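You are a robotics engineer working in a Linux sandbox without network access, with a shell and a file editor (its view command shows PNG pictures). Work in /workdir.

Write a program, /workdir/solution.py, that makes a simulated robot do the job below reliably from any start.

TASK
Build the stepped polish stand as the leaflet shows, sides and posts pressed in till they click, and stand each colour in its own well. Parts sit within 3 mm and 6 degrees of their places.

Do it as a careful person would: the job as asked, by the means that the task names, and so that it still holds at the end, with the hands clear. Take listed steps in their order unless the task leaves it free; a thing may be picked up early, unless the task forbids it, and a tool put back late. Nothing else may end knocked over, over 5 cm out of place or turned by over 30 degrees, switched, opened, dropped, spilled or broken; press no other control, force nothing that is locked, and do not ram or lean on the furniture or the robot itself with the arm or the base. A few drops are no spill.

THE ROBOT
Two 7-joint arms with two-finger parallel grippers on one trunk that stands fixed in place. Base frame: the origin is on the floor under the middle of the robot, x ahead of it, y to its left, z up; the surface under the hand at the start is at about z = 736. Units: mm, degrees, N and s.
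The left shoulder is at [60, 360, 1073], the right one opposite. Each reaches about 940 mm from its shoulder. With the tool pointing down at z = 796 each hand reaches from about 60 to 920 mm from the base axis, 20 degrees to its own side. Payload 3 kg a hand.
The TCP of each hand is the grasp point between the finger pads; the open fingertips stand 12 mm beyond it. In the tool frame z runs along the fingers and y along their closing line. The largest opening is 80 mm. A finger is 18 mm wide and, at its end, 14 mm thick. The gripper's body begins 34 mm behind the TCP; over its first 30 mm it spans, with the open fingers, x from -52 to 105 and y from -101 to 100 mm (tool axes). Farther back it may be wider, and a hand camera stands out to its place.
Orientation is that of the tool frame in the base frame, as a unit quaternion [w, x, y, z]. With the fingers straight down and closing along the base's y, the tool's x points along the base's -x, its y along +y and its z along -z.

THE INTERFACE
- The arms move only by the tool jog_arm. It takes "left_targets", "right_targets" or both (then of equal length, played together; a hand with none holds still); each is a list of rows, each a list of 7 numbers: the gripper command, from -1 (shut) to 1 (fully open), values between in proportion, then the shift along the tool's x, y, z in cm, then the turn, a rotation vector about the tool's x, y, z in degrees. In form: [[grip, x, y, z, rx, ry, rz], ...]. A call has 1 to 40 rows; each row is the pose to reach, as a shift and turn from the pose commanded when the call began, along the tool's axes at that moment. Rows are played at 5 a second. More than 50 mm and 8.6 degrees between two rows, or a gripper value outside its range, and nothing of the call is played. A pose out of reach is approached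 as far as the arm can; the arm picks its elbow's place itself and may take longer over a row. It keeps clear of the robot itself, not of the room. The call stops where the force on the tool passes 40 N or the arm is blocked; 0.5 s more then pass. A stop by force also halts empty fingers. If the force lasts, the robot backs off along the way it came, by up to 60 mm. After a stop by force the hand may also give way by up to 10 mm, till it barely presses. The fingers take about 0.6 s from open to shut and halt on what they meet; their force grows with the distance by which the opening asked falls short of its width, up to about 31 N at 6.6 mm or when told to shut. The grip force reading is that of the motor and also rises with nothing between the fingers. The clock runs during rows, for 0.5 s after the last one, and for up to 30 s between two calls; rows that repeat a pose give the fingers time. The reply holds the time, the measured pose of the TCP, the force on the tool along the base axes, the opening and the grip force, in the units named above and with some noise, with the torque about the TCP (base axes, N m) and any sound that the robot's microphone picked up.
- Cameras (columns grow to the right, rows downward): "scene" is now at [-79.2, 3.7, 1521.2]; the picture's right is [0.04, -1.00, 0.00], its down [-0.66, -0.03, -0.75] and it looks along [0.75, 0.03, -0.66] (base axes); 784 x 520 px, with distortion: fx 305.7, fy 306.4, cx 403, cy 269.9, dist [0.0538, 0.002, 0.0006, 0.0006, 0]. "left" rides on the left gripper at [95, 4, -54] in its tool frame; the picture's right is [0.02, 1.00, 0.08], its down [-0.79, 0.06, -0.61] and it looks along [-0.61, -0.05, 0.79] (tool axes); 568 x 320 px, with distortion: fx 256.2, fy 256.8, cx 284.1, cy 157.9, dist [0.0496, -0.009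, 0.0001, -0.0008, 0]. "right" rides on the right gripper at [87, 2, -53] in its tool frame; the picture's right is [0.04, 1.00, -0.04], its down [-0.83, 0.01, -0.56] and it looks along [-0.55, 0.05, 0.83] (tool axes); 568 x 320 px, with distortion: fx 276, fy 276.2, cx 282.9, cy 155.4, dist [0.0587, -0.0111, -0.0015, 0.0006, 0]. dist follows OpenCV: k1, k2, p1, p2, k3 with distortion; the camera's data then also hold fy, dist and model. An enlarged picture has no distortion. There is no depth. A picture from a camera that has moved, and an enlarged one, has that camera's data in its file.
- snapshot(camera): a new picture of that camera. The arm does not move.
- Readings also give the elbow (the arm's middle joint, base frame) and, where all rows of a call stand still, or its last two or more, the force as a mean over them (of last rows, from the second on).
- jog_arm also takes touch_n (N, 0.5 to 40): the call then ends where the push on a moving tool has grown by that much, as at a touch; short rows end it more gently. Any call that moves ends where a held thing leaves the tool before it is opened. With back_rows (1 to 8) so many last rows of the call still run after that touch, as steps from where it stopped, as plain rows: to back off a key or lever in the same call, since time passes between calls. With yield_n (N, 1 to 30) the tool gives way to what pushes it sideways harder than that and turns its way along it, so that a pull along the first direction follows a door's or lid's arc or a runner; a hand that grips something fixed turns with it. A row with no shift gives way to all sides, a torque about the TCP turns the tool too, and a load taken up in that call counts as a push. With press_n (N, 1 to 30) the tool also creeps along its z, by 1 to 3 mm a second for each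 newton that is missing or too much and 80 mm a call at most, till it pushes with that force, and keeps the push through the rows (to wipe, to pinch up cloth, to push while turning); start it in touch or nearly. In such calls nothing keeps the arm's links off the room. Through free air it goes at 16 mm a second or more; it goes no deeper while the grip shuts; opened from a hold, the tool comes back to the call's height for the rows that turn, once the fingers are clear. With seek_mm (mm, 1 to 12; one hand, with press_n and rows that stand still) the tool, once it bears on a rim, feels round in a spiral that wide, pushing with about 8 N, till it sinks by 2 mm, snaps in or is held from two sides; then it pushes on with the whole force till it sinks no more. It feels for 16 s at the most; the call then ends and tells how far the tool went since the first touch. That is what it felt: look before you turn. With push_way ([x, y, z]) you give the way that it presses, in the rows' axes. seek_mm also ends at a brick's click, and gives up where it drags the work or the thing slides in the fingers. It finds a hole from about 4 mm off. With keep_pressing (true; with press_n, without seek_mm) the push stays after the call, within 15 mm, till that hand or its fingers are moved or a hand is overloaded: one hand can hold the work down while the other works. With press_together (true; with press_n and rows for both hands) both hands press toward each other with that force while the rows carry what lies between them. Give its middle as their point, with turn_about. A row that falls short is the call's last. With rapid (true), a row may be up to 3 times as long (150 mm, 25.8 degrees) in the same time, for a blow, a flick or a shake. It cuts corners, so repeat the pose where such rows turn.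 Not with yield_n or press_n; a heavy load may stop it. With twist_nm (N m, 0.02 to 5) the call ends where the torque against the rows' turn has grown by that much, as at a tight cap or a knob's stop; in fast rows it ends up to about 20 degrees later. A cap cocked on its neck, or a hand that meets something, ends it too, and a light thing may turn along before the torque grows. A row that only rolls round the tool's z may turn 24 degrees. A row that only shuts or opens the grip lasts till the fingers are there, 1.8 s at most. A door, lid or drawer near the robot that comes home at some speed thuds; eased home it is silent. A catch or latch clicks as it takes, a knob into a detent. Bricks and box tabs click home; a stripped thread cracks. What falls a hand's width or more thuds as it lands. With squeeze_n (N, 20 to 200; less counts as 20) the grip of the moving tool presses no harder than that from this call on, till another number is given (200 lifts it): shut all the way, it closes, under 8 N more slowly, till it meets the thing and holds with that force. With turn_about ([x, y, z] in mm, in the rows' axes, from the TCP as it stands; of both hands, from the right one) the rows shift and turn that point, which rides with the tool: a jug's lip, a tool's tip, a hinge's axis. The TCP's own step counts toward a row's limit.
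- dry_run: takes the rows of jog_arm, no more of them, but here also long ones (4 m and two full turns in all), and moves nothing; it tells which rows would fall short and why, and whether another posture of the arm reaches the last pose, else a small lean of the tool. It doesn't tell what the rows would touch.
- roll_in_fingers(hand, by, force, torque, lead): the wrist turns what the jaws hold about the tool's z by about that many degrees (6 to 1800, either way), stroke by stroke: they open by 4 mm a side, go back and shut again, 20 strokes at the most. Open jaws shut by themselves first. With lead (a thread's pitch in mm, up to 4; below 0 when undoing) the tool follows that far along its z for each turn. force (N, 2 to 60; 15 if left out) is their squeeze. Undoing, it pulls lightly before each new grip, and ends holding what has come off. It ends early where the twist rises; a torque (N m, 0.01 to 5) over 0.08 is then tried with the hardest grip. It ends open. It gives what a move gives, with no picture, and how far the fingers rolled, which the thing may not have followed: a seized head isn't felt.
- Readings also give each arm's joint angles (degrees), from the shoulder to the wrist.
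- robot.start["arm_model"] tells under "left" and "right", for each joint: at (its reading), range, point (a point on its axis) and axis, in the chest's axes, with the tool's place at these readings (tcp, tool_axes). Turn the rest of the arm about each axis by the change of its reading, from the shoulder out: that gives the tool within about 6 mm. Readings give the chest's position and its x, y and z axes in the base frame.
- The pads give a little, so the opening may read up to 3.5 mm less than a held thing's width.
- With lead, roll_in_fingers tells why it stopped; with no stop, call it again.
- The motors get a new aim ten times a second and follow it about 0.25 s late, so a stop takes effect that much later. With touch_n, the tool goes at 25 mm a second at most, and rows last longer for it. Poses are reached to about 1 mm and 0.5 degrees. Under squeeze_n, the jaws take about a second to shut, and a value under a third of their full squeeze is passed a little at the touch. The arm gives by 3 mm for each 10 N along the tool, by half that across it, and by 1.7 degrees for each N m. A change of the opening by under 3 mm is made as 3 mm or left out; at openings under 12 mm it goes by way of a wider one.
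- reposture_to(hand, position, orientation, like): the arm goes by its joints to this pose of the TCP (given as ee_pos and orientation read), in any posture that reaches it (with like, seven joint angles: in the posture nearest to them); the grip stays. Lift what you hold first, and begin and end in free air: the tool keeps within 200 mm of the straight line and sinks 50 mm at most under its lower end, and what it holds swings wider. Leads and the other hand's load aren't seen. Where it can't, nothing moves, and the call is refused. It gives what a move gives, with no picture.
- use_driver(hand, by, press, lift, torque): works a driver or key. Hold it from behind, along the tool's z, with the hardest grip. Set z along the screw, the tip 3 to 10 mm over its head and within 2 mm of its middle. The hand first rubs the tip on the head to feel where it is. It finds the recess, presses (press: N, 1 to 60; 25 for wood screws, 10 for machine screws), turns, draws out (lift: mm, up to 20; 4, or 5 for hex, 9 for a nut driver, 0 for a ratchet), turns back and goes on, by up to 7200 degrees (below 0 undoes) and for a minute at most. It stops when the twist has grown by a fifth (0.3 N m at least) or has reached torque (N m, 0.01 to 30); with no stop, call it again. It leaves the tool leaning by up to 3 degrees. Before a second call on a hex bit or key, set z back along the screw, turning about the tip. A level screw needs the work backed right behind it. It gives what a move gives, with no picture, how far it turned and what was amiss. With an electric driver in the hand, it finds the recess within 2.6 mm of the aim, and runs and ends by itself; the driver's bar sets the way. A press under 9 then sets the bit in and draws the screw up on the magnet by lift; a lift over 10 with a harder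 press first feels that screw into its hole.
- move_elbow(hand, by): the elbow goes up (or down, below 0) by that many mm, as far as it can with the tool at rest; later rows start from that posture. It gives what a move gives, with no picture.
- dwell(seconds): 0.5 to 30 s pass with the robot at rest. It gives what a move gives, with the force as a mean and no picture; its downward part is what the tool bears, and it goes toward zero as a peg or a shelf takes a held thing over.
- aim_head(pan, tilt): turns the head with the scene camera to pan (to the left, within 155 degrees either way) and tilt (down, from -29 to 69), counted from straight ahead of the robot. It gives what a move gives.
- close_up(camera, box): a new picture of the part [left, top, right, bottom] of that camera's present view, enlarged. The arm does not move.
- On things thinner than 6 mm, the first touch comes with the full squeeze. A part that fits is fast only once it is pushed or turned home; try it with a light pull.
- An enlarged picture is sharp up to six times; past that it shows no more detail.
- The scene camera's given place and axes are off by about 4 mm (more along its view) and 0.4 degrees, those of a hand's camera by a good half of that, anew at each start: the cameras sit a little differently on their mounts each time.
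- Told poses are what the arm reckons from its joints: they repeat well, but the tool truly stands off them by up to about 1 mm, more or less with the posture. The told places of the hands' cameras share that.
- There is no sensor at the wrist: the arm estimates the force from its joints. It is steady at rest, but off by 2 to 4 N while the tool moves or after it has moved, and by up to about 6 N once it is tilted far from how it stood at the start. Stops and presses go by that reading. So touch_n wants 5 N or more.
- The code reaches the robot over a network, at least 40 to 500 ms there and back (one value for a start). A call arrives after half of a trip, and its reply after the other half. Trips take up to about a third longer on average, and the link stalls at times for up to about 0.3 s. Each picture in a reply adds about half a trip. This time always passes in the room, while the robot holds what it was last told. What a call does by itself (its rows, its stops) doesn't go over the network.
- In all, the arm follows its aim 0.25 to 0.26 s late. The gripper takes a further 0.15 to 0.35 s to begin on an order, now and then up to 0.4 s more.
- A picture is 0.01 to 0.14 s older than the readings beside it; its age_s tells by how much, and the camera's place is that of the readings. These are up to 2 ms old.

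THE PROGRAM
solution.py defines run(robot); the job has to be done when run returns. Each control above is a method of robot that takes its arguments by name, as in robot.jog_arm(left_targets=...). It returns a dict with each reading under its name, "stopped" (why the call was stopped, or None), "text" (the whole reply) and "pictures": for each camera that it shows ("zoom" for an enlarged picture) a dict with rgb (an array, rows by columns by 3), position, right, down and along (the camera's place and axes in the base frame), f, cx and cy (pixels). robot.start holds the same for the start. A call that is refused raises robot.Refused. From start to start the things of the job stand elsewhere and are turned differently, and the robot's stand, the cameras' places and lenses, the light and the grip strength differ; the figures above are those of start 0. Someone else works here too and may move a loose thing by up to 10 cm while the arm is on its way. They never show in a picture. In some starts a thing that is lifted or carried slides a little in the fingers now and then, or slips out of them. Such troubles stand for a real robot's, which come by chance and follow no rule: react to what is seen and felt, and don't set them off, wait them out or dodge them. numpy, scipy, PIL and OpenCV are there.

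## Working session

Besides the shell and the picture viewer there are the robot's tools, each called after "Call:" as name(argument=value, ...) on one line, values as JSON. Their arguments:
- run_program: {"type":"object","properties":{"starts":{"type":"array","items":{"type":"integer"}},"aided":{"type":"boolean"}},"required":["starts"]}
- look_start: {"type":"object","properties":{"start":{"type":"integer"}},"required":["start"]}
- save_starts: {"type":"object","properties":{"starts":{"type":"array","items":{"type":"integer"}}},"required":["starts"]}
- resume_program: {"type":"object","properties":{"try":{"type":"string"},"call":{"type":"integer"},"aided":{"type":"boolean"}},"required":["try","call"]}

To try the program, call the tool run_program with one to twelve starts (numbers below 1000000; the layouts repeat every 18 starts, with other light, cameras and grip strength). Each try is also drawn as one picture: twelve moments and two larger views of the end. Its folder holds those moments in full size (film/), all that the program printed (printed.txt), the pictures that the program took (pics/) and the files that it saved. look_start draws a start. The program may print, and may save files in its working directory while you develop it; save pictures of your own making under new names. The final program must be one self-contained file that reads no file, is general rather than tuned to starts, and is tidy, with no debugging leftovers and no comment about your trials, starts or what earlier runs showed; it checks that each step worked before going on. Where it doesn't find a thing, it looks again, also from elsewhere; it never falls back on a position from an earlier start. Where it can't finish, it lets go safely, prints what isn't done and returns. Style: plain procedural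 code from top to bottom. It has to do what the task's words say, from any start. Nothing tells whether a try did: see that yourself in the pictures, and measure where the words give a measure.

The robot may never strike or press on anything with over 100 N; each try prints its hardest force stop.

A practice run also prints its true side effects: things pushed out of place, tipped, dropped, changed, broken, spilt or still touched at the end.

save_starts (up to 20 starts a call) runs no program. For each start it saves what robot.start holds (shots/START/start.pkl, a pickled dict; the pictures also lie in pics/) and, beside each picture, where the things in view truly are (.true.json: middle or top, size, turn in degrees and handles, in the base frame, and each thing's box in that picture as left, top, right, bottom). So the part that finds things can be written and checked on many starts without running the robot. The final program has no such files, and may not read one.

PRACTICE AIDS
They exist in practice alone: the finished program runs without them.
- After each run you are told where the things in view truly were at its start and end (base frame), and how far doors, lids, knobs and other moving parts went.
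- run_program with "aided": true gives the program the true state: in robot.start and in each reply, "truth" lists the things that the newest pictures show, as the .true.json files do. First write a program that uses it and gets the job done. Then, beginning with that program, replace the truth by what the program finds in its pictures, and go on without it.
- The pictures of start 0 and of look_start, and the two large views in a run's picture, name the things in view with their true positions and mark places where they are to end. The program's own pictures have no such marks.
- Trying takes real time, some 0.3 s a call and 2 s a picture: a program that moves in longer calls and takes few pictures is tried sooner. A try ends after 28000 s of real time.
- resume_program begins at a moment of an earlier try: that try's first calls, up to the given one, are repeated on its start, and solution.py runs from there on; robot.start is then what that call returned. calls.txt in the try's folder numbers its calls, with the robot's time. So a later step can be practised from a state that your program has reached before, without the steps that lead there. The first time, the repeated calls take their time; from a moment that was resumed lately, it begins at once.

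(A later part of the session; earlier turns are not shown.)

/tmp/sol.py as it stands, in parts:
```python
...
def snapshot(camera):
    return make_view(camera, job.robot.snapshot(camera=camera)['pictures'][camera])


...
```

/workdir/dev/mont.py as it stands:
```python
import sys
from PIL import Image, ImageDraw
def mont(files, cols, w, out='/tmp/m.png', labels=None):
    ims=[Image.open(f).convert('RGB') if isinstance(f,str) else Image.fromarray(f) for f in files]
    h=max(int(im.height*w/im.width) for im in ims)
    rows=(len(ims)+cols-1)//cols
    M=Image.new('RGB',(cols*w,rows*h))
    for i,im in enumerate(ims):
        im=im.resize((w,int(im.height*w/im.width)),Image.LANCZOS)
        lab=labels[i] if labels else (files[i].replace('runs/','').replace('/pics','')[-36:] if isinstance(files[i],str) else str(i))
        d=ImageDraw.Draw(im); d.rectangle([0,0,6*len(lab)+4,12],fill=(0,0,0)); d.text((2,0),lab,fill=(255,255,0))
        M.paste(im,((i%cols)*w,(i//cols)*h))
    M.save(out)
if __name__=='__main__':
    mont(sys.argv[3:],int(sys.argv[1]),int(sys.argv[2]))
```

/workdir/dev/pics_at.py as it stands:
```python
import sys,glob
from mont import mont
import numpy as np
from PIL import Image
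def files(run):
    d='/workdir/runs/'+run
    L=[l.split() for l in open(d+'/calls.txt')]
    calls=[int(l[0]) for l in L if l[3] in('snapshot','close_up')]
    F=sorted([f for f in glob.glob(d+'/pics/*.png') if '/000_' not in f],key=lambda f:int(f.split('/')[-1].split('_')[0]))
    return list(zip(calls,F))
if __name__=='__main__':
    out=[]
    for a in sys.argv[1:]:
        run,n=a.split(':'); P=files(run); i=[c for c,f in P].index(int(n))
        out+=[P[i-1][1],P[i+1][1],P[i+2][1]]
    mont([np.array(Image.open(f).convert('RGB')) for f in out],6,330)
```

```bash
cd /workdir/dev && cat src/c_motion.py
```

```text
# ---------------------------------------------------------------- the arms: reach and room

SHOULDER = {'left': np.array([60.0, 360, 1073]), 'right': np.array([60.0, -360, 1073])}
OWN_SIDE = {'left': 1, 'right': -1}
OTHER = {'left': 'right', 'right': 'left'}
DOWN = turn(Y, 180)
AMPLE = 25  # more room than this is not looked for
SAG = 24  # room kept under a carried part, should it slide in the fingers


class Setback(Exception):
    """A step did not go as planned; it may be tried again."""


def wrist_of(hand, T):
    """Where the last link ends, and where the wrist is when it points at the shoulder."""
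    link = T[:3, 3] - 207 * T[:3, 2]
    inward = SHOULDER[hand] - link
    return link, link + 88 * unit(inward - (inward @ T[:3, 2]) * T[:3, 2])


def spare_reach(hand, T):
    return 719 - np.linalg.norm(wrist_of(hand, T)[1] - SHOULDER[hand])


def drawn_in(hand, T, by=0.0):
    """The pose, brought nearer to the shoulder by so much, and further if out of reach."""
    inward = (SHOULDER[hand] - T[:3, 3]) * (1, 1, 0)
    T = shift(np.clip(np.linalg.norm(inward) - 430, 0, by) * unit(inward)) @ T
    return shift(1.1 * max(0, 3 - spare_reach(hand, T)) * unit(inward)) @ T


def attitude(hand, T):
    """The tool's lean from upright, as a rotation vector, and its roll against the arm."""
    lean = unit(np.array([T[1, 2], -T[0, 2], 0])) * np.degrees(np.arccos(np.clip(-T[2, 2], -1, 1)))
    yaw = bearing(-(turn(-lean) @ T)[:3, 0])
    middle = -45 * OWN_SIDE[hand]  # of the last joint's range
    return lean, wrapped(yaw - bearing(T[:3, 3] - SHOULDER[hand]) - middle)


def from_attitude(hand, position, lean, roll):
    yaw = roll + bearing(position - SHOULDER[hand]) - 45 * OWN_SIDE[hand]
    return shift(position) @ turn(lean) @ turn(Z, yaw) @ DOWN


def wrist_joints(hand, T):
    """The wrist's downward bend, and the last joint's turn from its middle, with the elbow up."""
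    reach = wrist_of(hand, T)[1] - SHOULDER[hand]
    length, level = np.linalg.norm(reach), unit(np.cross(Z, reach))
    droop = np.degrees(np.arccos(min(1, (length ** 2 + 393 ** 2 - 327 ** 2) / (786 * length)))) + 12
    bend = np.degrees(np.arcsin(apply(turn(level, droop + 90), reach) @ T[:3, 2] / length))
    forearm = apply(turn(level, droop * min(1, 1.2 - max(0, reach @ T[:3, 2] / length))), reach)
    return bend, wrapped(bearing(-forearm @ T[:3, :3]) + 45 * OWN_SIDE[hand])


def strain(hand, T):
    """How near the arm is to the ends of its range at that pose; inf if beyond them."""
    spare = spare_reach(hand, T)
    if spare < 3:
        return np.inf
    bend, roll = wrist_joints(hand, T)
    if bend < -14 or abs(roll) > 158:
        return np.inf
    return (3 * np.exp(-spare / 20) + (max(0, abs(roll) - 110) / 30) ** 2
            + (max(0, 18 - bend) / 18) ** 2 + max(0, 3 - bend) / 3)


def pitched(hand, T, by):
    """The pose with the wrist bent further down by so much."""
    level = unit(np.cross(Z, T[:3, 3] - SHOULDER[hand]))
    return shift(T[:3, 3]) @ turn(level, by) @ shift(-T[:3, 3]) @ T


def obstacles(*left_out):
    """Points on all known parts but those given."""
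    clouds = [points_of(part.kind, part.T) for part in job.parts if part not in left_out]
    return np.vstack([np.zeros((1, 3))] + clouds)


def headroom(boxes, T):
    """How high the lowest corner of boxes at that pose is over the table."""
    return T[2, 3] + (boxes * T[2, :3]).min(1).sum(1).min() - job.floor


def room_for(boxes, T, cloud):
    """The distance from boxes at that pose to the cloud's points and to the table."""
    local = (cloud - T[:3, 3]) @ T[:3, :3]
    near = ((local > boxes[:, 0].min(0) - AMPLE) & (local < boxes[:, 1].max(0) + AMPLE)).all(1)
    return min(AMPLE, gap_to(boxes, local[near]), headroom(boxes, T))


def load_room(load, T, cloud):
    """The room round a load, which is a kind of part and its pose in the tool."""
    return room_for(boxes_of(load[0]), T @ load[1], cloud)


def clearance(hand, T, opening, cloud, load=None):
    """The room round the hand, the wrist and the load."""
    boxes = hand_boxes(hand, opening)
    boxes[BODY] += [[-3], [3]]
    link, wrist = wrist_of(hand, T)
    sideways, forearm = np.cross(T[:3, 2], unit(wrist - link)), unit(SHOULDER[hand] - wrist)
    balls = np.array([link, link - 50 * T[:3, 2]] + [wrist + a * sideways + b * forearm
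                                                     for a in (-65, 0, 65) for b in (0, 90)])
    squares = (cloud * cloud).sum(1) - 2 * balls @ cloud.T + (balls * balls).sum(1)[:, None]
    room = min(room_for(boxes, T, cloud), headroom(boxes[BODY], T) - 6,
               min(np.sqrt(abs(squares.min())), balls[:, 2].min() - job.floor) - 62)
    return min(room, load_room(load, T, cloud)) if load else room


def between(A, B, distance, angle):
    """Poses on the straight way from A to B, at most so far apart; A itself is left out."""
    step = step_between(A, B)
    length, bend = apart(A, B)
    count = int(np.ceil(max(length / distance, bend / angle, 0.1)))
    return [A @ from_step(step * k / count) for k in range(1, count + 1)]


def swing(hand, A, B):
    """Poses from A to B that roll the way that the last joint allows, and keep the wrist bent."""
    (lean0, roll0), (lean1, roll1) = attitude(hand, A), attitude(hand, B)
    shares = np.linspace(0, 1, int(max(abs(roll1 - roll0) / 45, apart(A, B)[0] / 120)) + 3)[1:-1]
    poses = [from_attitude(hand, A[:3, 3] + k * (B[:3, 3] - A[:3, 3]), lean0 + k * (lean1 - lean0),
                           roll0 + k * (roll1 - roll0)) for k in shares]
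    most = apart(A, B)[0] / 8
    return [pitched(hand, T, np.clip(10 - wrist_joints(hand, T)[0], 0, most)) for T in poses] + [B]


def room_near(ends, T):
    """The most room that can be asked at a pose, given the places and the room at a way's ends."""
    return min(room + 0.06 * max(0, np.linalg.norm(T[:3, 3] - at) - 60) for at, room in ends)


def route(hand, A, B, opening, cloud, load=None):
    """A clear way from A to B, up, in, across, out and down, as a list of legs; or None.

    A load that touches something at A may only be drawn straight up along it.
    """
    ends = [(T[:3, 3], clearance(hand, T, opening, cloud, load) - 1.5) for T in (A, B)]
    low, high = sorted((A[2, 3], B[2, 3]))
    options = itertools.product((0, 35, 70, high - low, 110, 150, 200, 260), *[(0, 70, 160)] * 2)
    best_rise = max(70, high - low) if load else 0
    options = sorted(options, key=lambda o: 2 * abs(o[0] - best_rise) + o[1] + o[2])
    demands = [(22, SAG), (14, SAG), (7, SAG)] + [(7, 0)] * bool(load)
    for (wanted, sag), (rise, back_a, back_b) in itertools.product(demands, options):
        a, b = (shift(0, 0, max(0, low + rise - T[2, 3])) @ T for T in (A, B))
        inner_a, inner_b = drawn_in(hand, a, back_a), drawn_in(hand, b, back_b)
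        legs = [[drawn_in(hand, a)], [inner_a], swing(hand, inner_a, inner_b),
                [drawn_in(hand, b)], [B]]
        corners = [A] + [T for leg in legs for T in leg]
        poses = (T for P, Q in zip(corners, corners[1:]) for T in between(P, Q, 12, 5))
        if all(clearance(hand, T, opening, cloud, load) >= min(wanted, room_near(ends, T))
               and not (load and load_room(load, shift(-sag * Z) @ T, cloud) < 0
                        and (sag or np.hypot(*(T - A)[:2, 3]) > -ends[0][1]))
               and spare_reach(hand, T) > 2 for T in poses):
            return [leg for before, leg in zip([[A]] + legs, legs)
                    if len(leg) > 1 or apart(before[-1], leg[0])[0] > 0.01]
    return None


# ---------------------------------------------------------------- the arms: moving

def rows_for(hand, poses, opening):
    """The rows that lead through the poses; their turns go on counting past a half turn."""
    rows, before = [], np.zeros(6)
    for T in poses:
        step = step_between(job.aim[hand], T)
        if np.linalg.norm(step[3:] - before[3:]) > 180:
            step[3:] -= 360 * unit(step[3:])
        rows.append([min(opening / 40 - 1, 1), *(step[:3] / 10).tolist(), *step[3:].tolist()])
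        before = step
    return rows


def in_reach(hand, poses):
    try:
        reply = job.robot.dry_run(**{hand + '_targets': rows_for(hand, poses, job.opening[hand])})
    except job.robot.Refused:
        return False
    return 'fall short' not in reply['text']


def feel_grip():
    """Make sure that a held part is still between the fingers, and bring its pose up to date."""
    held = job.held
    if held and abs(finger_gap(held.hand) - held.width) > 3:
        note('LOST', finger_gap(held.hand), held.width)
        job.held = None
        job.parts.remove(held.part)
        raise Setback('the %s is not in the fingers' % held.part.kind)
    if held:
        held.part.T = tool_pose(held.hand) @ inverse(held.T)


def play(hand, poses, opening=None, **options):
    """Run the hand through poses that lie a row apart."""
    if opening is not None:
        job.opening[hand] = float(opening)
    for first in range(0, len(poses), 40):
        batch = poses[first:first + 40]
        rows = rows_for(hand, batch, job.opening[hand])
        job.reply = job.robot.jog_arm(**{hand + '_targets': rows}, **options)
        for l in job.reply['text'].split('\n'):  #D
            if 'heard' in l and 'snap' not in l: note('HEARD', l)  #D
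        job.clicked |= 'snap' in job.reply['text']
        cut_short = job.reply['stopped'] or 'out of reach' in job.reply['text']
        job.aim[hand] = tool_pose(hand) if cut_short else batch[-1]
        feel_grip()
        if cut_short:
            raise Setback(job.reply['stopped'] or 'the %s arm fell short' % hand)


def move(hand, goal, pace=12, **options):
    """Go straight to a pose, by so many mm a row."""
    play(hand, between(job.aim[hand], goal, pace, min(pace * 2, 8)), **options)


def set_fingers(hand, opening):
    play(hand, [job.aim[hand]], opening)


def follow(hand, legs, opening=None):
    poses = [job.aim[hand]]
    for leg in legs:
        for T in leg:
            steep = unit((poses[-1] - T)[:3, 3])[2] > 0.7  # nothing gives way under a descent
            poses += between(poses[-1], T, 14 if steep else 32, 8)
        poses.append(poses[-1])  # a pause, so that the corner is not cut
    play(hand, poses[1:], opening)
    distance, angle = apart(job.aim[hand], tool_pose(hand))
    if distance > 2 or angle > 1:
        job.aim[hand] = tool_pose(hand)
    if distance > 6 or angle > 3:
        raise Setback('the %s hand did not arrive' % hand)


def travel(hand, goal, opening=None):
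    """Take the hand, with what it holds, to a pose in free air."""
    held = job.held if job.held and job.held.hand == hand else None
    width = finger_gap(hand) if opening is None else opening
    legs = route(hand, job.aim[hand], goal, width, obstacles(held and held.part),
                 held and (held.part.kind, inverse(held.T)))
    if legs is None:
        raise Setback('there is no clear way for the %s hand' % hand)
    follow(hand, legs, opening)


def winding(hand):
    """How far the arm is twisted about itself."""
    return max(map(abs, job.reply[hand + '_joint angles'][0:5:2]))


def wrist_turned_over(hand):
    _, _, _, _, twist, bend, _ = job.reply[hand + '_joint angles']
    return abs(twist) > 80 and bend < -10


def unwind(hand, goal):
    """Go to a pose by the joints, in the arm's easiest posture."""
    x, y, z, w = Rotation.from_matrix(goal[:3, :3]).as_quat().tolist()
    job.reply = job.robot.reposture_to(hand=hand, position=goal[:3, 3].tolist(),
                                       orientation=[w, x, y, z], like=[0, 0, 0, 130, 0, 55, 0])
    note('REPOSTURE', job.reply[hand + '_joint angles'])
    job.aim[hand] = tool_pose(hand)
    feel_grip()


def right_wrist(hand):
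    """Lift a hand as if from the shoulder, which spares its wrist, and turn the wrist back."""
    rise = max(0, SHOULDER[hand][2] - job.aim[hand][2, 3])
    raised = pitched(hand, shift(rise * Z) @ job.aim[hand], -5 - rise / 10)
    move(hand, raised, touch_n=15)
    unwind(hand, drawn_in(hand, pitched(hand, raised, 25 - wrist_joints(hand, raised)[0]), 30))


def park(hand):
    """Take the hand out of the other one's way and the head camera's view, and unwind the arm."""
    outward = shift(SHOULDER[hand]) @ turn(Z, job.pan + 10 * OWN_SIDE[hand])
    goal = outward @ shift(490, 0, -10) @ DOWN
    if apart(job.aim[hand], goal)[0] < 8 and winding(hand) < 100:
        return
    raised = drawn_in(hand, shift((goal - job.aim[hand])[2, 3] * Z) @ job.aim[hand], 100)
    wound_up = winding(hand) > 100
    try:
        travel(hand, raised if wound_up else goal)
    except Setback:  # a twisted arm may fall a little short
        if winding(hand) < 100 or job.reply['stopped'] or job.aim[hand][2, 3] < goal[2, 3] - 70:
            raise
    if wound_up or winding(hand) > 55:
        unwind(hand, goal)


def park_both():
    for hand in sorted(HANDS, key=lambda hand: job.aim[hand][2, 3]):
        park(hand)


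def viewpoint(hand, point, roll, height):
    """A pose, that high over a point, from which the hand's camera looks at it."""
    outward = unit((point - SHOULDER[hand]) * (1, 1, 0))
    T = from_attitude(hand, point + height * Z, 18 * np.cross(outward, Z), roll)
    camera = T @ job.mount[hand]
    aimed_at = camera[:3, 3] + camera[:3, 2] * (point[2] - camera[2, 3]) / camera[2, 2]
    T = drawn_in(hand, drawn_in(hand, shift(point - aimed_at) @ T), 15)
    cramped = max(0, 370 - (T[:3, 3] - SHOULDER[hand]) @ outward)
    return shift(cramped * outward) @ T
```

```bash
cd /workdir/dev && cat src/d_survey.py
```

```text
# ---------------------------------------------------------------- the stand and its places

KIT = {'ledge': 3, 'sign': 1, 'bottle': 12, 'side': 2, 'post': 2}
CLICKS = ('side', 'post')


def leaflet_steps():
    """The places to fill, as one list for each step of the leaflet."""
    def slot(name, kind, *offset, on=None):
        return Record(name=name, kind=kind, offset=np.array(offset, float), on=on, part=None,
                      colour=None)

    ends, tiers = (('left', 1), ('right', -1)), ('bottom', 'middle', 'top')
    sides = [slot(end + ' side', 'side', GROOVE_X, s * GROOVE_Y, SEAT_FLOOR) for end, s in ends]
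    posts = [slot(end + ' post', 'post', SOCKET_X, s * SOCKET_Y, SEAT_FLOOR) for end, s in ends]
    sign = [slot('sign', 'sign', SOCKET_X, 0, SEAT_FLOOR + FORK_FLOOR)]
    ledges = [slot(tier + ' ledge', 'ledge', GROOVE_X + x, 0, SEAT_FLOOR + z)
              for tier, (x, z) in zip(tiers, STEPS)]
    rows = [[slot('bottle %d of the %s' % (k + 1, ledge.name), 'bottle', 0, y, WELL_FLOOR, on=ledge)
             for k, y in enumerate(WELLS_Y)] for ledge in ledges[::-1]]
    return [sides, posts, sign, ledges] + rows


def seat_of(slot):
    return (slot.on.part if slot.on else job.base).T @ shift(slot.offset * job.scale)


def stand():
    return [job.base] + [part for part in job.parts if part.placed]


def loose(kinds=KIT):
    return [part for part in job.parts if part.kind in kinds and not part.placed]


def missing(kind):
    return KIT[kind] - sum(part.kind == kind for part in job.parts)


def empty(slots):
    return [slot for slot in slots if slot.part is None]


def upright(part):
    return part.T[2, 2] > 0.99


def on_mat(x, y, z=0.0):
    return apply(job.mat, np.array([x, y, z]))


# ---------------------------------------------------------------- getting to know the work

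# The rounds of a search: whether fallen parts are looked for, and the further looks that each
# hand takes for it, as a place on its half of the mat and the hand's roll.
SEARCHES = ((False, ((0, 270, 30), (40, 250, 125))),
            (True, ((40, 40, 100), (-130, 270, 125), (-130, 60, 70), (0, 120, -80))),
            (True, ()))


def look_at(hand, point, roll, height):
    park(OTHER[hand])
    travel(hand, viewpoint(hand, point, -roll * OWN_SIDE[hand], height), 80)
    return snapshot(hand)


def get_bearings():
    """Find the base and the leaflet, and calibrate the three cameras on the base."""
    park_both()
    job.parts, job.wide = [], snapshot('scene')
    job.base, view = find_base(job.wide)
    if job.base is None:
        pan, tilt = job.robot.start['head pan, tilt'] + job.random.uniform((-20, -10), (20, 10))
        job.reply = job.robot.aim_head(pan=float(pan), tilt=float(tilt))
        raise Setback('the base was not found')
    job.parts, job.mat = [job.base], job.base.T
    look_at_leaflet()
    views = [look_at(hand, on_mat(0, 0), roll, 240) for hand in HANDS for roll in (115, -75)]
    if calibrate(job.base, [view] + views) < 0.7:
        raise Setback('the pictures of the base do not agree')
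    job.mat = job.base.T
    job.grasps = {kind: grasps_of(kind) for kind in KIT}


def colour_of(part, points, views):
    """The colour that the head's camera sees at points of a part; None if they are hidden."""
    for view in views:
        pixels = project(view, points)
        seen = in_picture(view, pixels) & ~hidden(points, view, part)
        if view.camera == 'scene' and seen.mean() > 0.6:
            return np.median(view.image[cells(view, pixels[seen])], 0)
    return None


def disc(radius):
    return np.vstack([ring(0, 0, share * radius, 10)[:, :3] for share in (0.3, 0.65, 1)])


def look_at_leaflet():
    """Find the leaflet, and note the colour that its view from above shows in each well."""
    park_both()
    view = close_up(job.wide, np.array([on_mat(130, -370), on_mat(130, 370), on_mat(420, 0, 280)]))
    job.parts = [part for part in job.parts if part.kind != 'leaflet']
    leaflet = find_leaflet(view)
    if leaflet is None:
        raise Setback('the leaflet was not found')
    job.parts.append(leaflet)
    for slot in job.slots:
        if slot.on and slot.colour is None and len(job.parts) > 2:
            x, y, _ = (slot.on.offset + slot.offset + disc(5)).T
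            slot.colour = colour_of(leaflet, apply(leaflet.T, on_chart(x, y)), [view])


def look_from_head():
    """Close pictures of the mat's middle, right and left, with the hands out of the way."""
    park_both()
    return [close_up(job.wide, apply(job.mat, grid((-185, 100), (y - 170, y + 170), (0, 225))))
            for y in (0, -270, 270)]


def follow_stand(views):
    """Bring the stand's pose up to date, also if it has been moved."""
    known = job.base.T
    score = refit(stand(), views)
    if score < 0.55:
        near = [shifted(known @ turn(Z, yaw), (120, 120, 0), 5) for yaw in range(-30, 31, 3)]
        carry_along(stand(), best_poses('base', np.concatenate(near), views[0], 5, 1)[0])
        score = refit(stand(), views)
    note('stand from head', score, step_between(known, job.base.T))
    if score < 0.45:
        carry_along(stand(), known)
        raise Setback('the stand was not found')


def is_seated(slot, view):
    """Fit a placed part to the picture, and tell whether that shows it in its seat."""
    part, seat = slot.part, seat_of(slot)
    if part.kind == 'sign':  # it can lie anywhere along its forks
        along = np.array([seat @ shift(0, y, 0) for y in range(-30, 31)])
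        seat = best_poses('sign', along, view, 1.2, 1)[0]
    part.T = seat
    fit([part], [view], seat, (1, 1, 0.5, 0.5, 0.5, 0.5))
    score = support([part], [view])  #D
    distance, angle = apart(seat, part.T)
    if view.camera != 'scene' or distance > 1.2 or score < 0.5 or part.kind == 'sign': note('after', score, step_between(seat_of(slot), part.T), view.camera, slot.name)  #D
    return distance < 2.5 and angle < 5 and not refuted([part], [view], 0.65)


def check_stand(view):
    """Whether every placed part is seen in its seat, by the head or else by a hand.

    If not, the last one that was placed of them counts as loose again; it may hide the others.
    """
    bearers = [slot.on for slot in job.slots if slot.part]
    doubted = [slot for slot in job.slots if slot.part and slot.kind not in CLICKS
               and slot not in bearers and not is_seated(slot, view)]
    if doubted:
        hand = min(HANDS, key=lambda hand: np.linalg.norm(job.base.T[:3, 3] - SHOULDER[hand]))
        view = look_at(hand, job.base.T[:3, 3] + 70 * Z, -45, 210)
        look_at_stand(view)
        doubted = [slot for slot in doubted if not is_seated(slot, view)]
    if doubted:
        slot = max(doubted, key=lambda slot: slot.filled_at)
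        note('UNSEATED', slot.name, len(doubted))
        slot.part.placed, slot.part = False, None
    return not doubted


def search(views):
    """Forget the loose parts that have left their places, and look for all that is missing."""
    held = job.held and job.held.part
    job.parts = [part for part in job.parts
                 if part not in loose() or part is held or not is_gone(part, views)]
    for fallen, lookouts in SEARCHES:
        if not any(map(missing, KIT)):
            break
        views = views + [look_at(hand, on_mat(x, y * OWN_SIDE[hand]), roll, 260) for hand in HANDS
                         if not held or hand != job.held.hand for x, y, roll in lookouts]
        for kind in filter(missing, KIT):
            find(kind, views, fallen)
        note('missing', {kind: missing(kind) for kind in KIT if missing(kind)})


def survey():
    """Bring all that is known of the table up to date."""
    views = look_from_head()
    follow_stand(views)
    search(views)
    while not (job.held or any(map(missing, KIT)) or check_stand(views[0])):
        search(views)
    for bottle in loose(['bottle']):
        if bottle.colour is None and upright(bottle):
            top = apply(bottle.T, (disc(6) + CAP_TOP * Z) * job.scale)
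            bottle.colour = colour_of(bottle, top, views)
    job.floor, job.disturbed = job.mat[2, 3] - 9, False


def shades(things):
    """Tinge and lightness of the things' colours, each against that of all; nan if not seen."""
    logs = np.log([[np.nan] * 3 if thing.colour is None else thing.colour + 12 for thing in things])
    logs -= np.nanmean(logs, 0)
    light = logs.mean(1, keepdims=True)
    return np.c_[(logs - light) / np.nanstd(logs - light), light / np.nanstd(light)]


def parts_for(slot):
    """The loose parts that belong in a place."""
    if slot.kind != 'bottle':
        return loose([slot.kind])
    wells = [well for well in job.slots if well.kind == 'bottle']
    bottles = [part for part in job.parts if part.kind == 'bottle']
    unlike = np.nan_to_num(((shades(wells)[:, None] - shades(bottles)) ** 2).sum(-1))
    unlike -= 1000 * np.array([[well.part is bottle for bottle in bottles] for well in wells])
    return [bottles[b] for w, b in zip(*linear_sum_assignment(unlike))
            if wells[w] is slot and bottles[b].colour is not None]


def begin(robot):
    vars(job).clear()
    job.robot, job.reply, job.pan = robot, robot.start, robot.start['head pan, tilt'][0]
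    job.correction = {camera: np.eye(4) for camera in CAMERAS}
    job.offset = {camera: np.zeros(3) for camera in CAMERAS}
    job.aim = {hand: tool_pose(hand) for hand in HANDS}
    job.opening = {hand: 80.0 for hand in HANDS}
    job.mount = {hand: inverse(tool_pose(hand)) @ camera_pose(robot.start['pictures'][hand])
                 for hand in HANDS}
    job.parts, job.tried, job.attempts, job.scale, job.clicked = [], [], [], 1.0, False
    job.held = job.way_back = job.base = job.grasps = None
    job.random, job.steps = np.random.default_rng(0), leaflet_steps()
    job.slots = sum(job.steps, [])
    job.floor = 940  # nothing on the table is taller; the table itself once the parts are known
```

```bash
cd /workdir/dev && cat > t90.py <<'E'
import sys
from pics_at import *
run=sys.argv[1]; P=dict(files(run))
mont([np.array(Image.open(P[int(c)]).convert('RGB')) for c in sys.argv[3:]],int(sys.argv[2]),1500//int(sys.argv[2]))
E
python3 t90.py 042_start635 2 177 180 189 190
```

```text
(no output)
```

View /tmp/m.png

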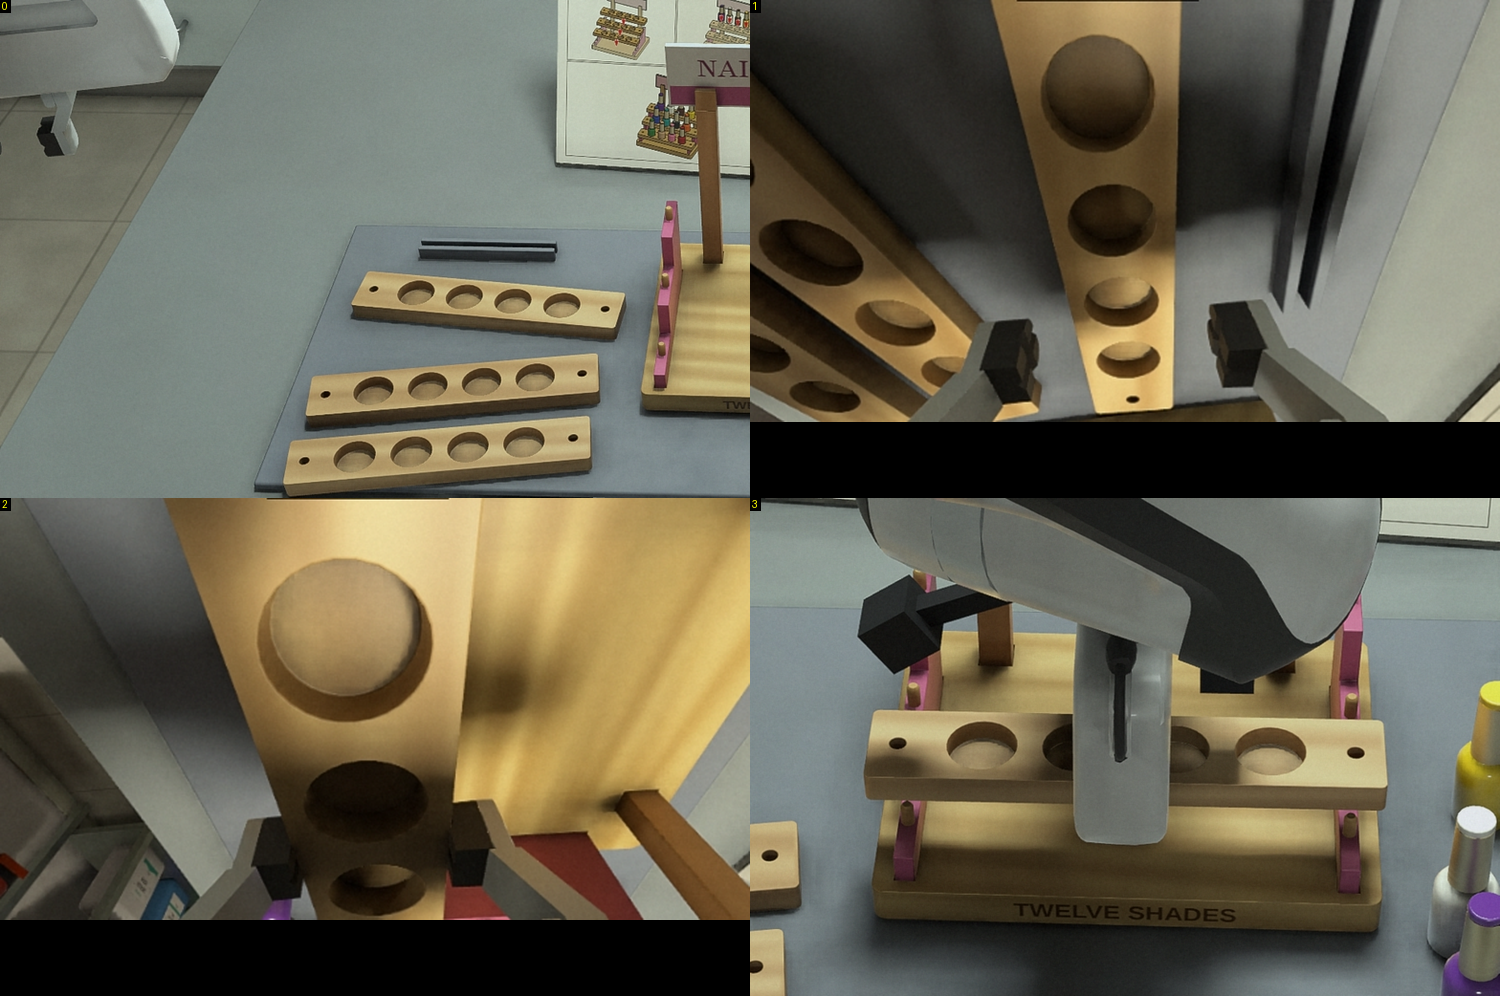

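```bash
cd /workdir/dev && cat t73.py | head -50; cat exp040.py; cat build.py; cat > ../solution.py <<'E'
def run(robot):
    print(robot.start['text'][:1500])
    r = robot.snapshot(camera='scene')
    print([t for t in r.get('truth', []) if 'ledge' in t['name']])
E
```

```text
from env import *
import env
def replay(run,show=False):
    G=Log(run); G.restore(3)
    views=[G.view(i) for i in (1,3,4,5,6)]
    keep=[]; A=env.adjust
    def adj(parts,sights):
        keep.extend(sights); first=[s.shift.copy() for s in sights]; A(parts,sights)
        for s,f in zip(sights,first): s.first=f
    env.adjust=adj; s0=job.scale
    r=calibrate(job.base,views); env.adjust=A
    print(run,'min support %.2f'%r,'scale %.2f -> %.2f'%(s0*100,job.scale*100),'z %.1f'%job.base.T[2,3],[round(float(support(s.parts,[s.view])),2) for s in keep])
    if show:
        for s in keep: print('   ',s.parts[0].kind,s.view.camera,s.first,s.shift)
        for c in CAMERAS: print('   ',c,step_between(np.eye(4),job.correction[c]),job.offset[c])
    return keep
if __name__=='__main__':
    replay('037_start314',True); k=replay('037_start422',True)
    mont([draw(s.view,s.parts,2) for s in k[1:]],2,700)
def run(robot):
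    restore_state(robot)
    job.wide = snapshot('scene'); job.attempts = []; job.way_back = job.held = None; job.tried = []
    job.parts = [p for p in job.parts if p.placed or p.kind != 'post']
    job.slots = sum(job.steps[:3], [])
    while have_patience():
        try:
            build()
            return
        except (Setback, robot.Refused) as setback:
            note('SETBACK', setback)
    give_up()
import glob,sys,pickle,base64,zlib
def source(): return ''.join(open(f).read() for f in sorted(glob.glob('/workdir/dev/'+__import__('os').environ.get('SRC','src')+'/*.py')))
if __name__=='__main__':
    s=source()
    if 'debug' not in sys.argv: s=''.join(l for l in s.splitlines(True) if not (l.strip().startswith('note(') or l.rstrip().endswith('#D')))
    for a in sys.argv[1:]:
        if a.startswith('state='):
            d,n=a[6:].split(':'); L,S=pickle.load(open(f'/workdir/runs/{d}/log.pkl','rb')); k=max(k for k in S if k<=int(n))
            s+=f'''

def restore_state(robot):
    import pickle, base64, zlib, io
    class U(pickle.Unpickler):
        def find_class(s, m, n): return Record if n == 'SimpleNamespace' else super().find_class(m, n)
    vars(job).update(U(io.BytesIO(zlib.decompress(base64.b64decode({base64.b64encode(zlib.compress(S[k]))!r})))).load())
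    job.robot = robot; job.reply = robot.dwell(seconds=0.5); job.aim = {{h: tool_pose(h) for h in HANDS}}
    job.grasps = {{kind: grasps_of(kind) for kind in KIT}}
'''
        else: s+='\n\n'+open(f'/workdir/dev/{a}.py').read()
    open('/workdir/solution.py','w').write(s); print(len(s.split('\n')),'lines')
```

Call:
resume_program(try="042_start635", call=192, aided=true)

```text
start 635: the program ran to its end; ended at 406 s after 1 calls; force stops 0; side effects: polish shelf is still touched; picture: runs/043_start635/film.png
truly, at the start (base frame, mm): header sign middle [799.0, 323.0, 774.0], turned 86.0 degrees; bottle ledge middle [579.0, 306.0, 754.0], turned 101.0 degrees; green tester bottle middle [595.0, -230.0, 785.0], turned -64.0 degrees; beige tester bottle middle [587.0, -173.0, 785.0], turned 88.0 degrees; pink tester bottle middle [649.0, -289.0, 785.0], turned -100.0 degrees; red tester bottle middle [722.0, -218.0, 785.0], turned 62.0 degrees; bottle ledge middle [647.0, 311.0, 754.0], turned 101.0 degrees; blue tester bottle middle [597.0, -294.0, 785.0], turned 74.0 degrees; teal tester bottle middle [654.0, -247.0, 785.0], turned -134.0 degrees; black tester bottle middle [634.0, -180.0, 785.0], turned -149.0 degrees; orange tester bottle middle [717.0, -288.0, 785.0], turned 23.0 degrees; bottle ledge middle [745.0, 307.0, 754.0], turned 87.0 degrees; purple tester bottle middle [598.0, -97.0, 785.0], turned -5.0 degrees; white tester bottle middle [648.0, -95.0, 785.0], turned -6.0 degrees; brown tester bottle middle [718.0, -158.0, 785.0], turned -102.0 degrees; yellow tester bottle middle [730.0, -107.0, 785.0], turned 66.0 degrees
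truly, at the end (base frame, mm): header sign middle [807.0, 58.0, 945.0], turned 92.0 degrees; bottle ledge middle [579.0, 306.0, 754.0], turned 101.0 degrees; green tester bottle middle [595.0, -230.0, 785.0], turned -64.0 degrees; beige tester bottle middle [587.0, -173.0, 785.0], turned 88.0 degrees; pink tester bottle middle [649.0, -289.0, 785.0], turned -100.0 degrees; red tester bottle middle [722.0, -218.0, 785.0], turned 62.0 degrees; bottle ledge middle [647.0, 311.0, 754.0], turned 101.0 degrees; blue tester bottle middle [597.0, -294.0, 785.0], turned 74.0 degrees; teal tester bottle middle [654.0, -247.0, 785.0], turned -134.0 degrees; black tester bottle middle [635.0, -180.0, 785.0], turned -149.0 degrees; orange tester bottle middle [717.0, -288.0, 785.0], turned 23.0 degrees; bottle ledge middle [676.0, 55.0, 808.0], turned 92.0 degrees; purple tester bottle middle [598.0, -97.0, 785.0], turned -5.0 degrees; white tester bottle middle [649.0, -95.0, 785.0], turned -6.0 degrees; brown tester bottle middle [719.0, -158.0, 785.0], turned -102.0 degrees; yellow tester bottle middle [730.0, -107.0, 785.0], turned 66.0 degrees
time_s: 405.2
left_ee_pos: [675.9, 54.3, 815.3]
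left_orientation: [0.001, 0.697, 0.718, 0.001]
left_force: [-0.6, 0.5, 4.3]
left_moment: [-0.25, -0.07, -0.02]
left_finger_gap: 42.9
left_finger_force: 40.1
left_joint angles: [31.2, 43.5, -5.5, 93.5, 5.5, 43.1, -65.1]
left_elbow: [301.0, 222.9, 1246.0]
right_ee_pos: [547.7, -404.2, 1062.9]
right_orientation: [0.0, 0.043, 0.999, -0.001]
right_force: [-1.2, 0.4, 1.2]
right_moment: [-0.11, -0.24, -0.16]
right_finger_gap: 30.7
right_finger_force: 0.2
right_joint angles: [33.2, -11.7, -36.9, 130.3, -8.3, 59.3, 6.1]
right_elbow: [88.0, -401.1, 1396.1]
left joints allow a turn about the tool's z of: [170.0, -210.0]
chest position: [0.2, 0.3, 1073.1]
chest axes: [[1.0, 0.0, 0.0], [0.0, 1.0, 0.0], [0.0, 0.0, 1.0]]
head pan, tilt: [4.8, 44.6]
stopped in row 4 (left hand): the force on the tool changed by as much as was asked; the commanded pose now lies on the row's line, as far along as the tool got
[{'name': 'bottle ledge', 'centre': [579.0, 306.0, 754.0], 'size': [221.0, 43.0, 14.0], 'yaw': 101.0, 'tilt': 0, 'foot_top_z': [748.0, 761.0]}, {'name': 'bottle ledge', 'centre': [647.0, 311.0, 754.0], 'size': [221.0, 43.0, 14.0], 'yaw': 101.0, 'tilt': 0, 'foot_top_z': [748.0, 761.0]}, {'name': 'bottle ledge', 'centre': [676.0, 55.0, 808.0], 'size': [221.0, 43.0, 14.0], 'yaw': 92.0, 'tilt': 5, 'foot_top_z': [791.0, 826.0]}]
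```

```bash
cd /workdir/dev && python3 build.py; cat env.py; grep -n "^def " src/b_vision.py src/a_shapes.py; sed -n '/^def snapshot/,/^def project/p' src/b_vision.py | head -70; sed -n '/^def tool_pose/,/^def finger_gap/p' src/*.py; python3 -c "
from pics_at import *
print([(c,f.split('/')[-1]) for c,f in files('042_start635')][:45])"; cat ../runs/042_start635/pics/000_left.json; ls ../runs/042_start635
```

```text
2238 lines
import sys,pickle,time; sys.path.insert(0,'/workdir/dev')
from build import source
open('/tmp/sol.py','w').write(source())
exec(compile(source(),'/tmp/sol.py','exec'),globals())
from mont import mont
np.set_printoptions(precision=2,suppress=True,linewidth=200)
def note(*a): print(*[np.round(x,2) if isinstance(x,(float,np.ndarray,np.floating)) else x for x in a])
import io
class _U(pickle.Unpickler):
    def find_class(s,m,n): return Record if n=='SimpleNamespace' else super().find_class(m,n)
def loads(b): return _U(io.BytesIO(b)).load()
def load(f): return loads(open(f,'rb').read())
def draw(view,parts=None,k=1):
    im=cv2.resize(np.clip(view.rgb,0,255).astype(np.uint8),None,fx=k,fy=k,interpolation=cv2.INTER_CUBIC)
    for p in parts or job.parts:
        pts,ac,off,px=measure(p,view,.8); ok=abs(np.nan_to_num(off,nan=9))<np.hypot(.8*px,.4)
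        for u,o in zip(project(view,pts),ok): cv2.circle(im,tuple(int(v) for v in np.rint(((u+.5)*k-.5)*8)),10,(0,255,0) if o else (0,80,255),-1,cv2.LINE_AA,3)
    return im
def xya(T): return np.r_[T[:3,3],bearing(T[:3,0])]
import glob
from PIL import Image
class Log:
    "a logged run: Log(dir).view(i) gives the view of the i-th picture call"
    def __init__(s,d):
        d='/workdir/runs/'+d; s.L,s.S=load(d+'/log.pkl'); s.files=[f for f in sorted(glob.glob(d+'/pics/*.png')) if '/000_' not in f]
        s.pics=[i for i,l in enumerate(s.L) if i and l[2].get('pictures')]; s.d=d
        s.files.sort(key=lambda f:int(f.split('/')[-1].split('_')[0]))
        s.start=s.L[0][2]; s.Refused=Exception
    def reply(s,n): return next(l[2] for l in s.L[n::-1] if 'left_ee_pos' in l[2])
    def restore(s,i):
        import io
        n=s.pics[i]; job.offset={c:np.zeros(3) for c in CAMERAS}; job.random=np.random.default_rng(0); vars(job).update(loads(s.S[n])); job.reply=s.reply(n)
    def view(s,i):
        n=s.pics[i]; job.reply=s.reply(n); name,kw,r=s.L[n]
        p=dict(next(iter(r['pictures'].values()))); p['rgb']=np.array(Image.open(s.files[i]).convert('RGB'))
        return make_view(kw['camera'],p)
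src/b_vision.py:8:def camera_pose(picture):
src/b_vision.py:15:def tool_pose(hand):
src/b_vision.py:22:def finger_gap(hand):
src/b_vision.py:26:def arm_boxes(hand, camera):
src/b_vision.py:36:def make_view(camera, picture):
src/b_vision.py:46:def project(view, points):
src/b_vision.py:60:def in_picture(view, pixels, border=3):
src/b_vision.py:64:def cells(view, pixels):
src/b_vision.py:70:def snapshot(camera):
src/b_vision.py:74:def close_up(wide, points):
src/b_vision.py:85:def balanced(view):
src/b_vision.py:97:def tint_mask(view, tint):
src/b_vision.py:109:def edge_distance(view):
src/b_vision.py:130:def outline(kind, poses, view, every=1):
src/b_vision.py:142:def hidden(points, view, part):
src/b_vision.py:159:def likeness(kind, poses, view, slack, every=1):
src/b_vision.py:174:def measure(part, view, reach):
src/b_vision.py:206:def weighted_edges(part, view, reach):
src/b_vision.py:214:def step_effect(frame, points, across):
src/b_vision.py:220:def edges_confirmed(parts, views, blind=0 * Z):
src/b_vision.py:234:def support(parts, views, blind=0 * Z):
src/b_vision.py:239:def refuted(parts, views, share=0.5):
src/b_vision.py:245:def fit(parts, views, frame, spread, reaches=(3, 2, 1.2, 0.8, 0.8)):
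src/b_vision.py:263:def fit_on_mat(parts, views, reaches=(3, 2, 1.2, 0.8, 0.8), rise=0.0):
src/b_vision.py:268:def carry_along(parts, T):
src/b_vision.py:275:def refit(parts, views, rise=0.0):
src/b_vision.py:292:def is_gone(part, views):
src/b_vision.py:302:def shifted(T, spans, spacing):
src/b_vision.py:310:def adjust(parts, sights):
src/b_vision.py:356:def first_sights(part, views, spacing, spans):
src/b_vision.py:369:def calibrate(base, views):
src/b_vision.py:390:def tinted_poses(kind, view, spots, rests):
src/b_vision.py:407:def best_poses(kind, poses, view, slack, count):
src/b_vision.py:415:def overlaps(part):
src/b_vision.py:422:def free_spots(xs, ys):
src/b_vision.py:433:def upright_guesses(kind, views):
src/b_vision.py:450:def tinted_points(kind, points, views):
src/b_vision.py:463:def likely_space(kind, views):
src/b_vision.py:478:def poses_within(kind, space, low):
src/b_vision.py:500:def fallen_guesses(kind, views):
src/b_vision.py:521:def agreement(kind, poses, views, slack, samples):
src/b_vision.py:531:def fit_freely(part, views):
src/b_vision.py:535:def turn_aright(part, views):
src/b_vision.py:554:def admit(guess, views):
src/b_vision.py:566:def find(kind, views, fallen):
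src/b_vision.py:584:def covered(part, points):
src/b_vision.py:589:def distinct(poses, distance, count):
src/b_vision.py:599:def find_base(wide):
src/b_vision.py:619:def find_leaflet(view):
src/a_shapes.py:34:def shift(*vector):
src/a_shapes.py:40:def turn(axis, degrees=1.0):
src/a_shapes.py:46:def inverse(T):
src/a_shapes.py:50:def apply(T, points):
src/a_shapes.py:54:def from_step(step):
src/a_shapes.py:59:def step_between(A, B):
src/a_shapes.py:65:def apart(A, B):
src/a_shapes.py:71:def unit(v):
src/a_shapes.py:75:def bearing(v):
src/a_shapes.py:79:def wrapped(degrees):
src/a_shapes.py:83:def grid(*axes):
src/a_shapes.py:102:def line(a, b, normal1, normal2, count=None):
src/a_shapes.py:109:def rectangle(x0, x1, y0, y1, z, face=Z, outward=1):
src/a_shapes.py:117:def uprights(x, facing, half, z0, z1):
src/a_shapes.py:121:def ring(y, z, radius, count, outward=0, upward=1):
src/a_shapes.py:129:def flanks(x, heights, radii, count):
src/a_shapes.py:135:def skin(low, high, spacing):
src/a_shapes.py:141:def shape(edges, boxes, tint=None, core=(), points=None, spacing=9):
src/a_shapes.py:149:def base_shape():
src/a_shapes.py:158:def side_shape():
src/a_shapes.py:173:def post_shape():
src/a_shapes.py:189:def sign_shape():
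src/a_shapes.py:197:def ledge_shape():
src/a_shapes.py:210:def bottle_shape():
src/a_shapes.py:220:def on_chart(x, y):
src/a_shapes.py:225:def leaflet_shape():
src/a_shapes.py:237:def pads_shape():
src/a_shapes.py:252:def new_part(kind, T):
src/a_shapes.py:256:def size_of(kind):
src/a_shapes.py:260:def points_of(kind, T):
src/a_shapes.py:264:def boxes_of(kind):
src/a_shapes.py:268:def gap_to(boxes, points):
src/a_shapes.py:279:def hand_boxes(hand, opening):
def snapshot(camera):
    return make_view(camera, job.robot.snapshot(camera=camera)['pictures'][camera])


def close_up(wide, points):
    """A new picture of that part of an unenlarged view in which the points lie."""
    pixels = np.clip(project(wide, points), 0, wide.size)
    low, high = pixels.min(0), pixels.max(0)
    half = np.clip(((high - low) / wide.size).max(), 1 / 6, 1) * wide.size / 2
    middle = np.clip((low + high) / 2, half, wide.size - half)
    box = np.rint(np.r_[middle - half, middle + half]).astype(int).tolist()
    reply = job.robot.close_up(camera=wide.camera, box=box)
    return make_view(wide.camera, reply['pictures']['zoom'])


def balanced(view):
    """The picture without its colour cast, which is judged by its greyer pixels."""
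    pixels = view.rgb[::4, ::4].reshape(-1, 3) + 1
    pixels = pixels[pixels.mean(1) > np.percentile(pixels.mean(1), 20) - 1]
    cast = np.ones(3)
    for _ in range(3):
        tinge = np.log(pixels / cast).std(1)
        grey = pixels[tinge <= np.percentile(tinge, 40)]
        cast = np.median(grey / grey.mean(1, keepdims=True), 0)
    return cv2.GaussianBlur((view.rgb / cast).astype(np.float32), (0, 0), 0.8)


def tint_mask(view, tint):
    """The pixels of that tint; 'odd' ones are those that differ from their surroundings."""
    if tint == 'odd':
        around = cv2.medianBlur(np.uint8(view.rgb), 75)
        return abs(np.log((view.image + 10) / (around + 10.0))).max(-1) > 0.16
    hue, saturation, value = cv2.split(cv2.cvtColor(balanced(view), cv2.COLOR_RGB2HSV))
    middle, width = {'wood': (36, 22), 'pink': (335, 24)}[tint]
    lenience = np.where(view.image[..., 0] > 245, 2.4, 1)  # glare bleaches and shifts a colour
    return ((abs(wrapped(hue - middle)) < lenience * width) & (lenience * saturation > 0.24)
            & (value > 18))


def edge_distance(view):
    """For each direction, every pixel's distance to the nearest edge that runs that way."""
    if view.edge_distance is None:
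        lifted = np.sqrt((view.image + 8) * 255)
        gx, gy = (cv2.Sobel(lifted, cv2.CV_32F, *order) for order in ((1, 0), (0, 1)))
        channel = (gx * gx + gy * gy).argmax(2)[..., None]
        gx, gy = (np.take_along_axis(g, channel, 2)[..., 0] for g in (gx, gy))
        least = max(14, 3 * np.percentile(np.hypot(gx, gy), 35))
        edges = cv2.Canny(gx.astype(np.int16), gy.astype(np.int16), least, 1.5 * least,
                          L2gradient=True) > 0
        direction = np.degrees(np.arctan2(gx, -gy))
        maps = []
        for k in range(DIRECTIONS):
            alike = abs(wrapped(2 * direction - 360 * k / DIRECTIONS)) < 400 / DIRECTIONS
            maps.append(cv2.distanceTransform(np.uint8(~(edges & alike)), cv2.DIST_L2, 3))
        view.edge_distance = np.array(maps)
    return view.edge_distance


# ---------------------------------------------------------------- matching shapes to pictures

def outline(kind, poses, view, every=1):
    """The edge samples of a shape at each pose: points, directions, and which face the camera."""
    edges, size = SHAPES[kind].edges[::every], size_of(kind)
    R, origin = poses[:, :3, :3], poses[:, None, :3, 3]
    sight = unit((view.T[:3, 3] - origin) @ R - edges[:, :3] * size)
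    points = (edges[:, :3] + edges[:, 12:] * unit(np.cross(edges[:, 3:6], sight))) * size
    facing = np.maximum((sight * edges[:, 6:9]).sum(-1), (sight * edges[:, 9:12]).sum(-1)) > 0.06
    facing = (facing | (edges[:, 12] != 0)) & (abs((sight * edges[:, 3:6]).sum(-1)) < 0.99)
    back = R.transpose(0, 2, 1)
    return points @ back + origin, edges[:, 3:6] @ back, facing
def tool_pose(hand):
    w, x, y, z = job.reply[hand + '_orientation']
    T = shift(job.reply[hand + '_ee_pos'] + job.offset[hand])
    T[:3, :3] = Rotation.from_quat([x, y, z, w]).as_matrix()
    return T


def finger_gap(hand):
[(3, '004_scene.png'), (4, '005_zoom.png'), (5, '006_zoom.png'), (7, '009_left.png'), (9, '012_left.png'), (12, '016_right.png'), (14, '019_right.png'), (16, '022_zoom.png'), (17, '023_zoom.png'), (18, '024_zoom.png'), (20, '026_left.png'), (22, '029_left.png'), (25, '033_right.png'), (27, '036_right.png'), (29, '039_zoom.png'), (32, '043_right.png'), (42, '055_right.png'), (43, '056_zoom.png'), (59, '075_right.png'), (63, '080_right.png'), (72, '091_right.png'), (73, '092_zoom.png'), (89, '110_right.png'), (92, '113_right.png'), (100, '122_right.png'), (101, '123_zoom.png'), (117, '141_right.png'), (120, '144_right.png'), (127, '152_right.png'), (128, '153_zoom.png'), (144, '171_right.png'), (148, '175_left.png'), (157, '185_left.png'), (158, '186_zoom.png'), (173, '202_left.png'), (175, '205_zoom.png'), (176, '206_zoom.png'), (177, '207_zoom.png'), (180, '210_left.png'), (189, '220_left.png'), (190, '221_zoom.png'), (196, '227_zoom.png'), (197, '228_zoom.png'), (198, '229_zoom.png'), (199, '230_zoom.png')]
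{"position": [488.5, 201.6, 1149.6], "right": [0.1032, 0.9944, 0.0215], "down": [0.7992, -0.0958, 0.5935], "along": [0.5922, -0.0441, -0.8046], "f": 261.0, "cx": 272.3, "cy": 169.6, "fy": 261.6, "dist": [0.0451, -0.0071, 0.0011, 0.0003, 0], "model": "radial", "age_s": 0.052}calls.txt
film
film.png
pics
printed.txt
solution.py
```

Call:
save_starts(starts=[631,635])

```text
shots/631: start.pkl, pics/000_scene.true.json, pics/000_right.true.json, pics/000_left.true.json
shots/635: start.pkl, pics/000_scene.true.json, pics/000_right.true.json, pics/000_left.true.json
```

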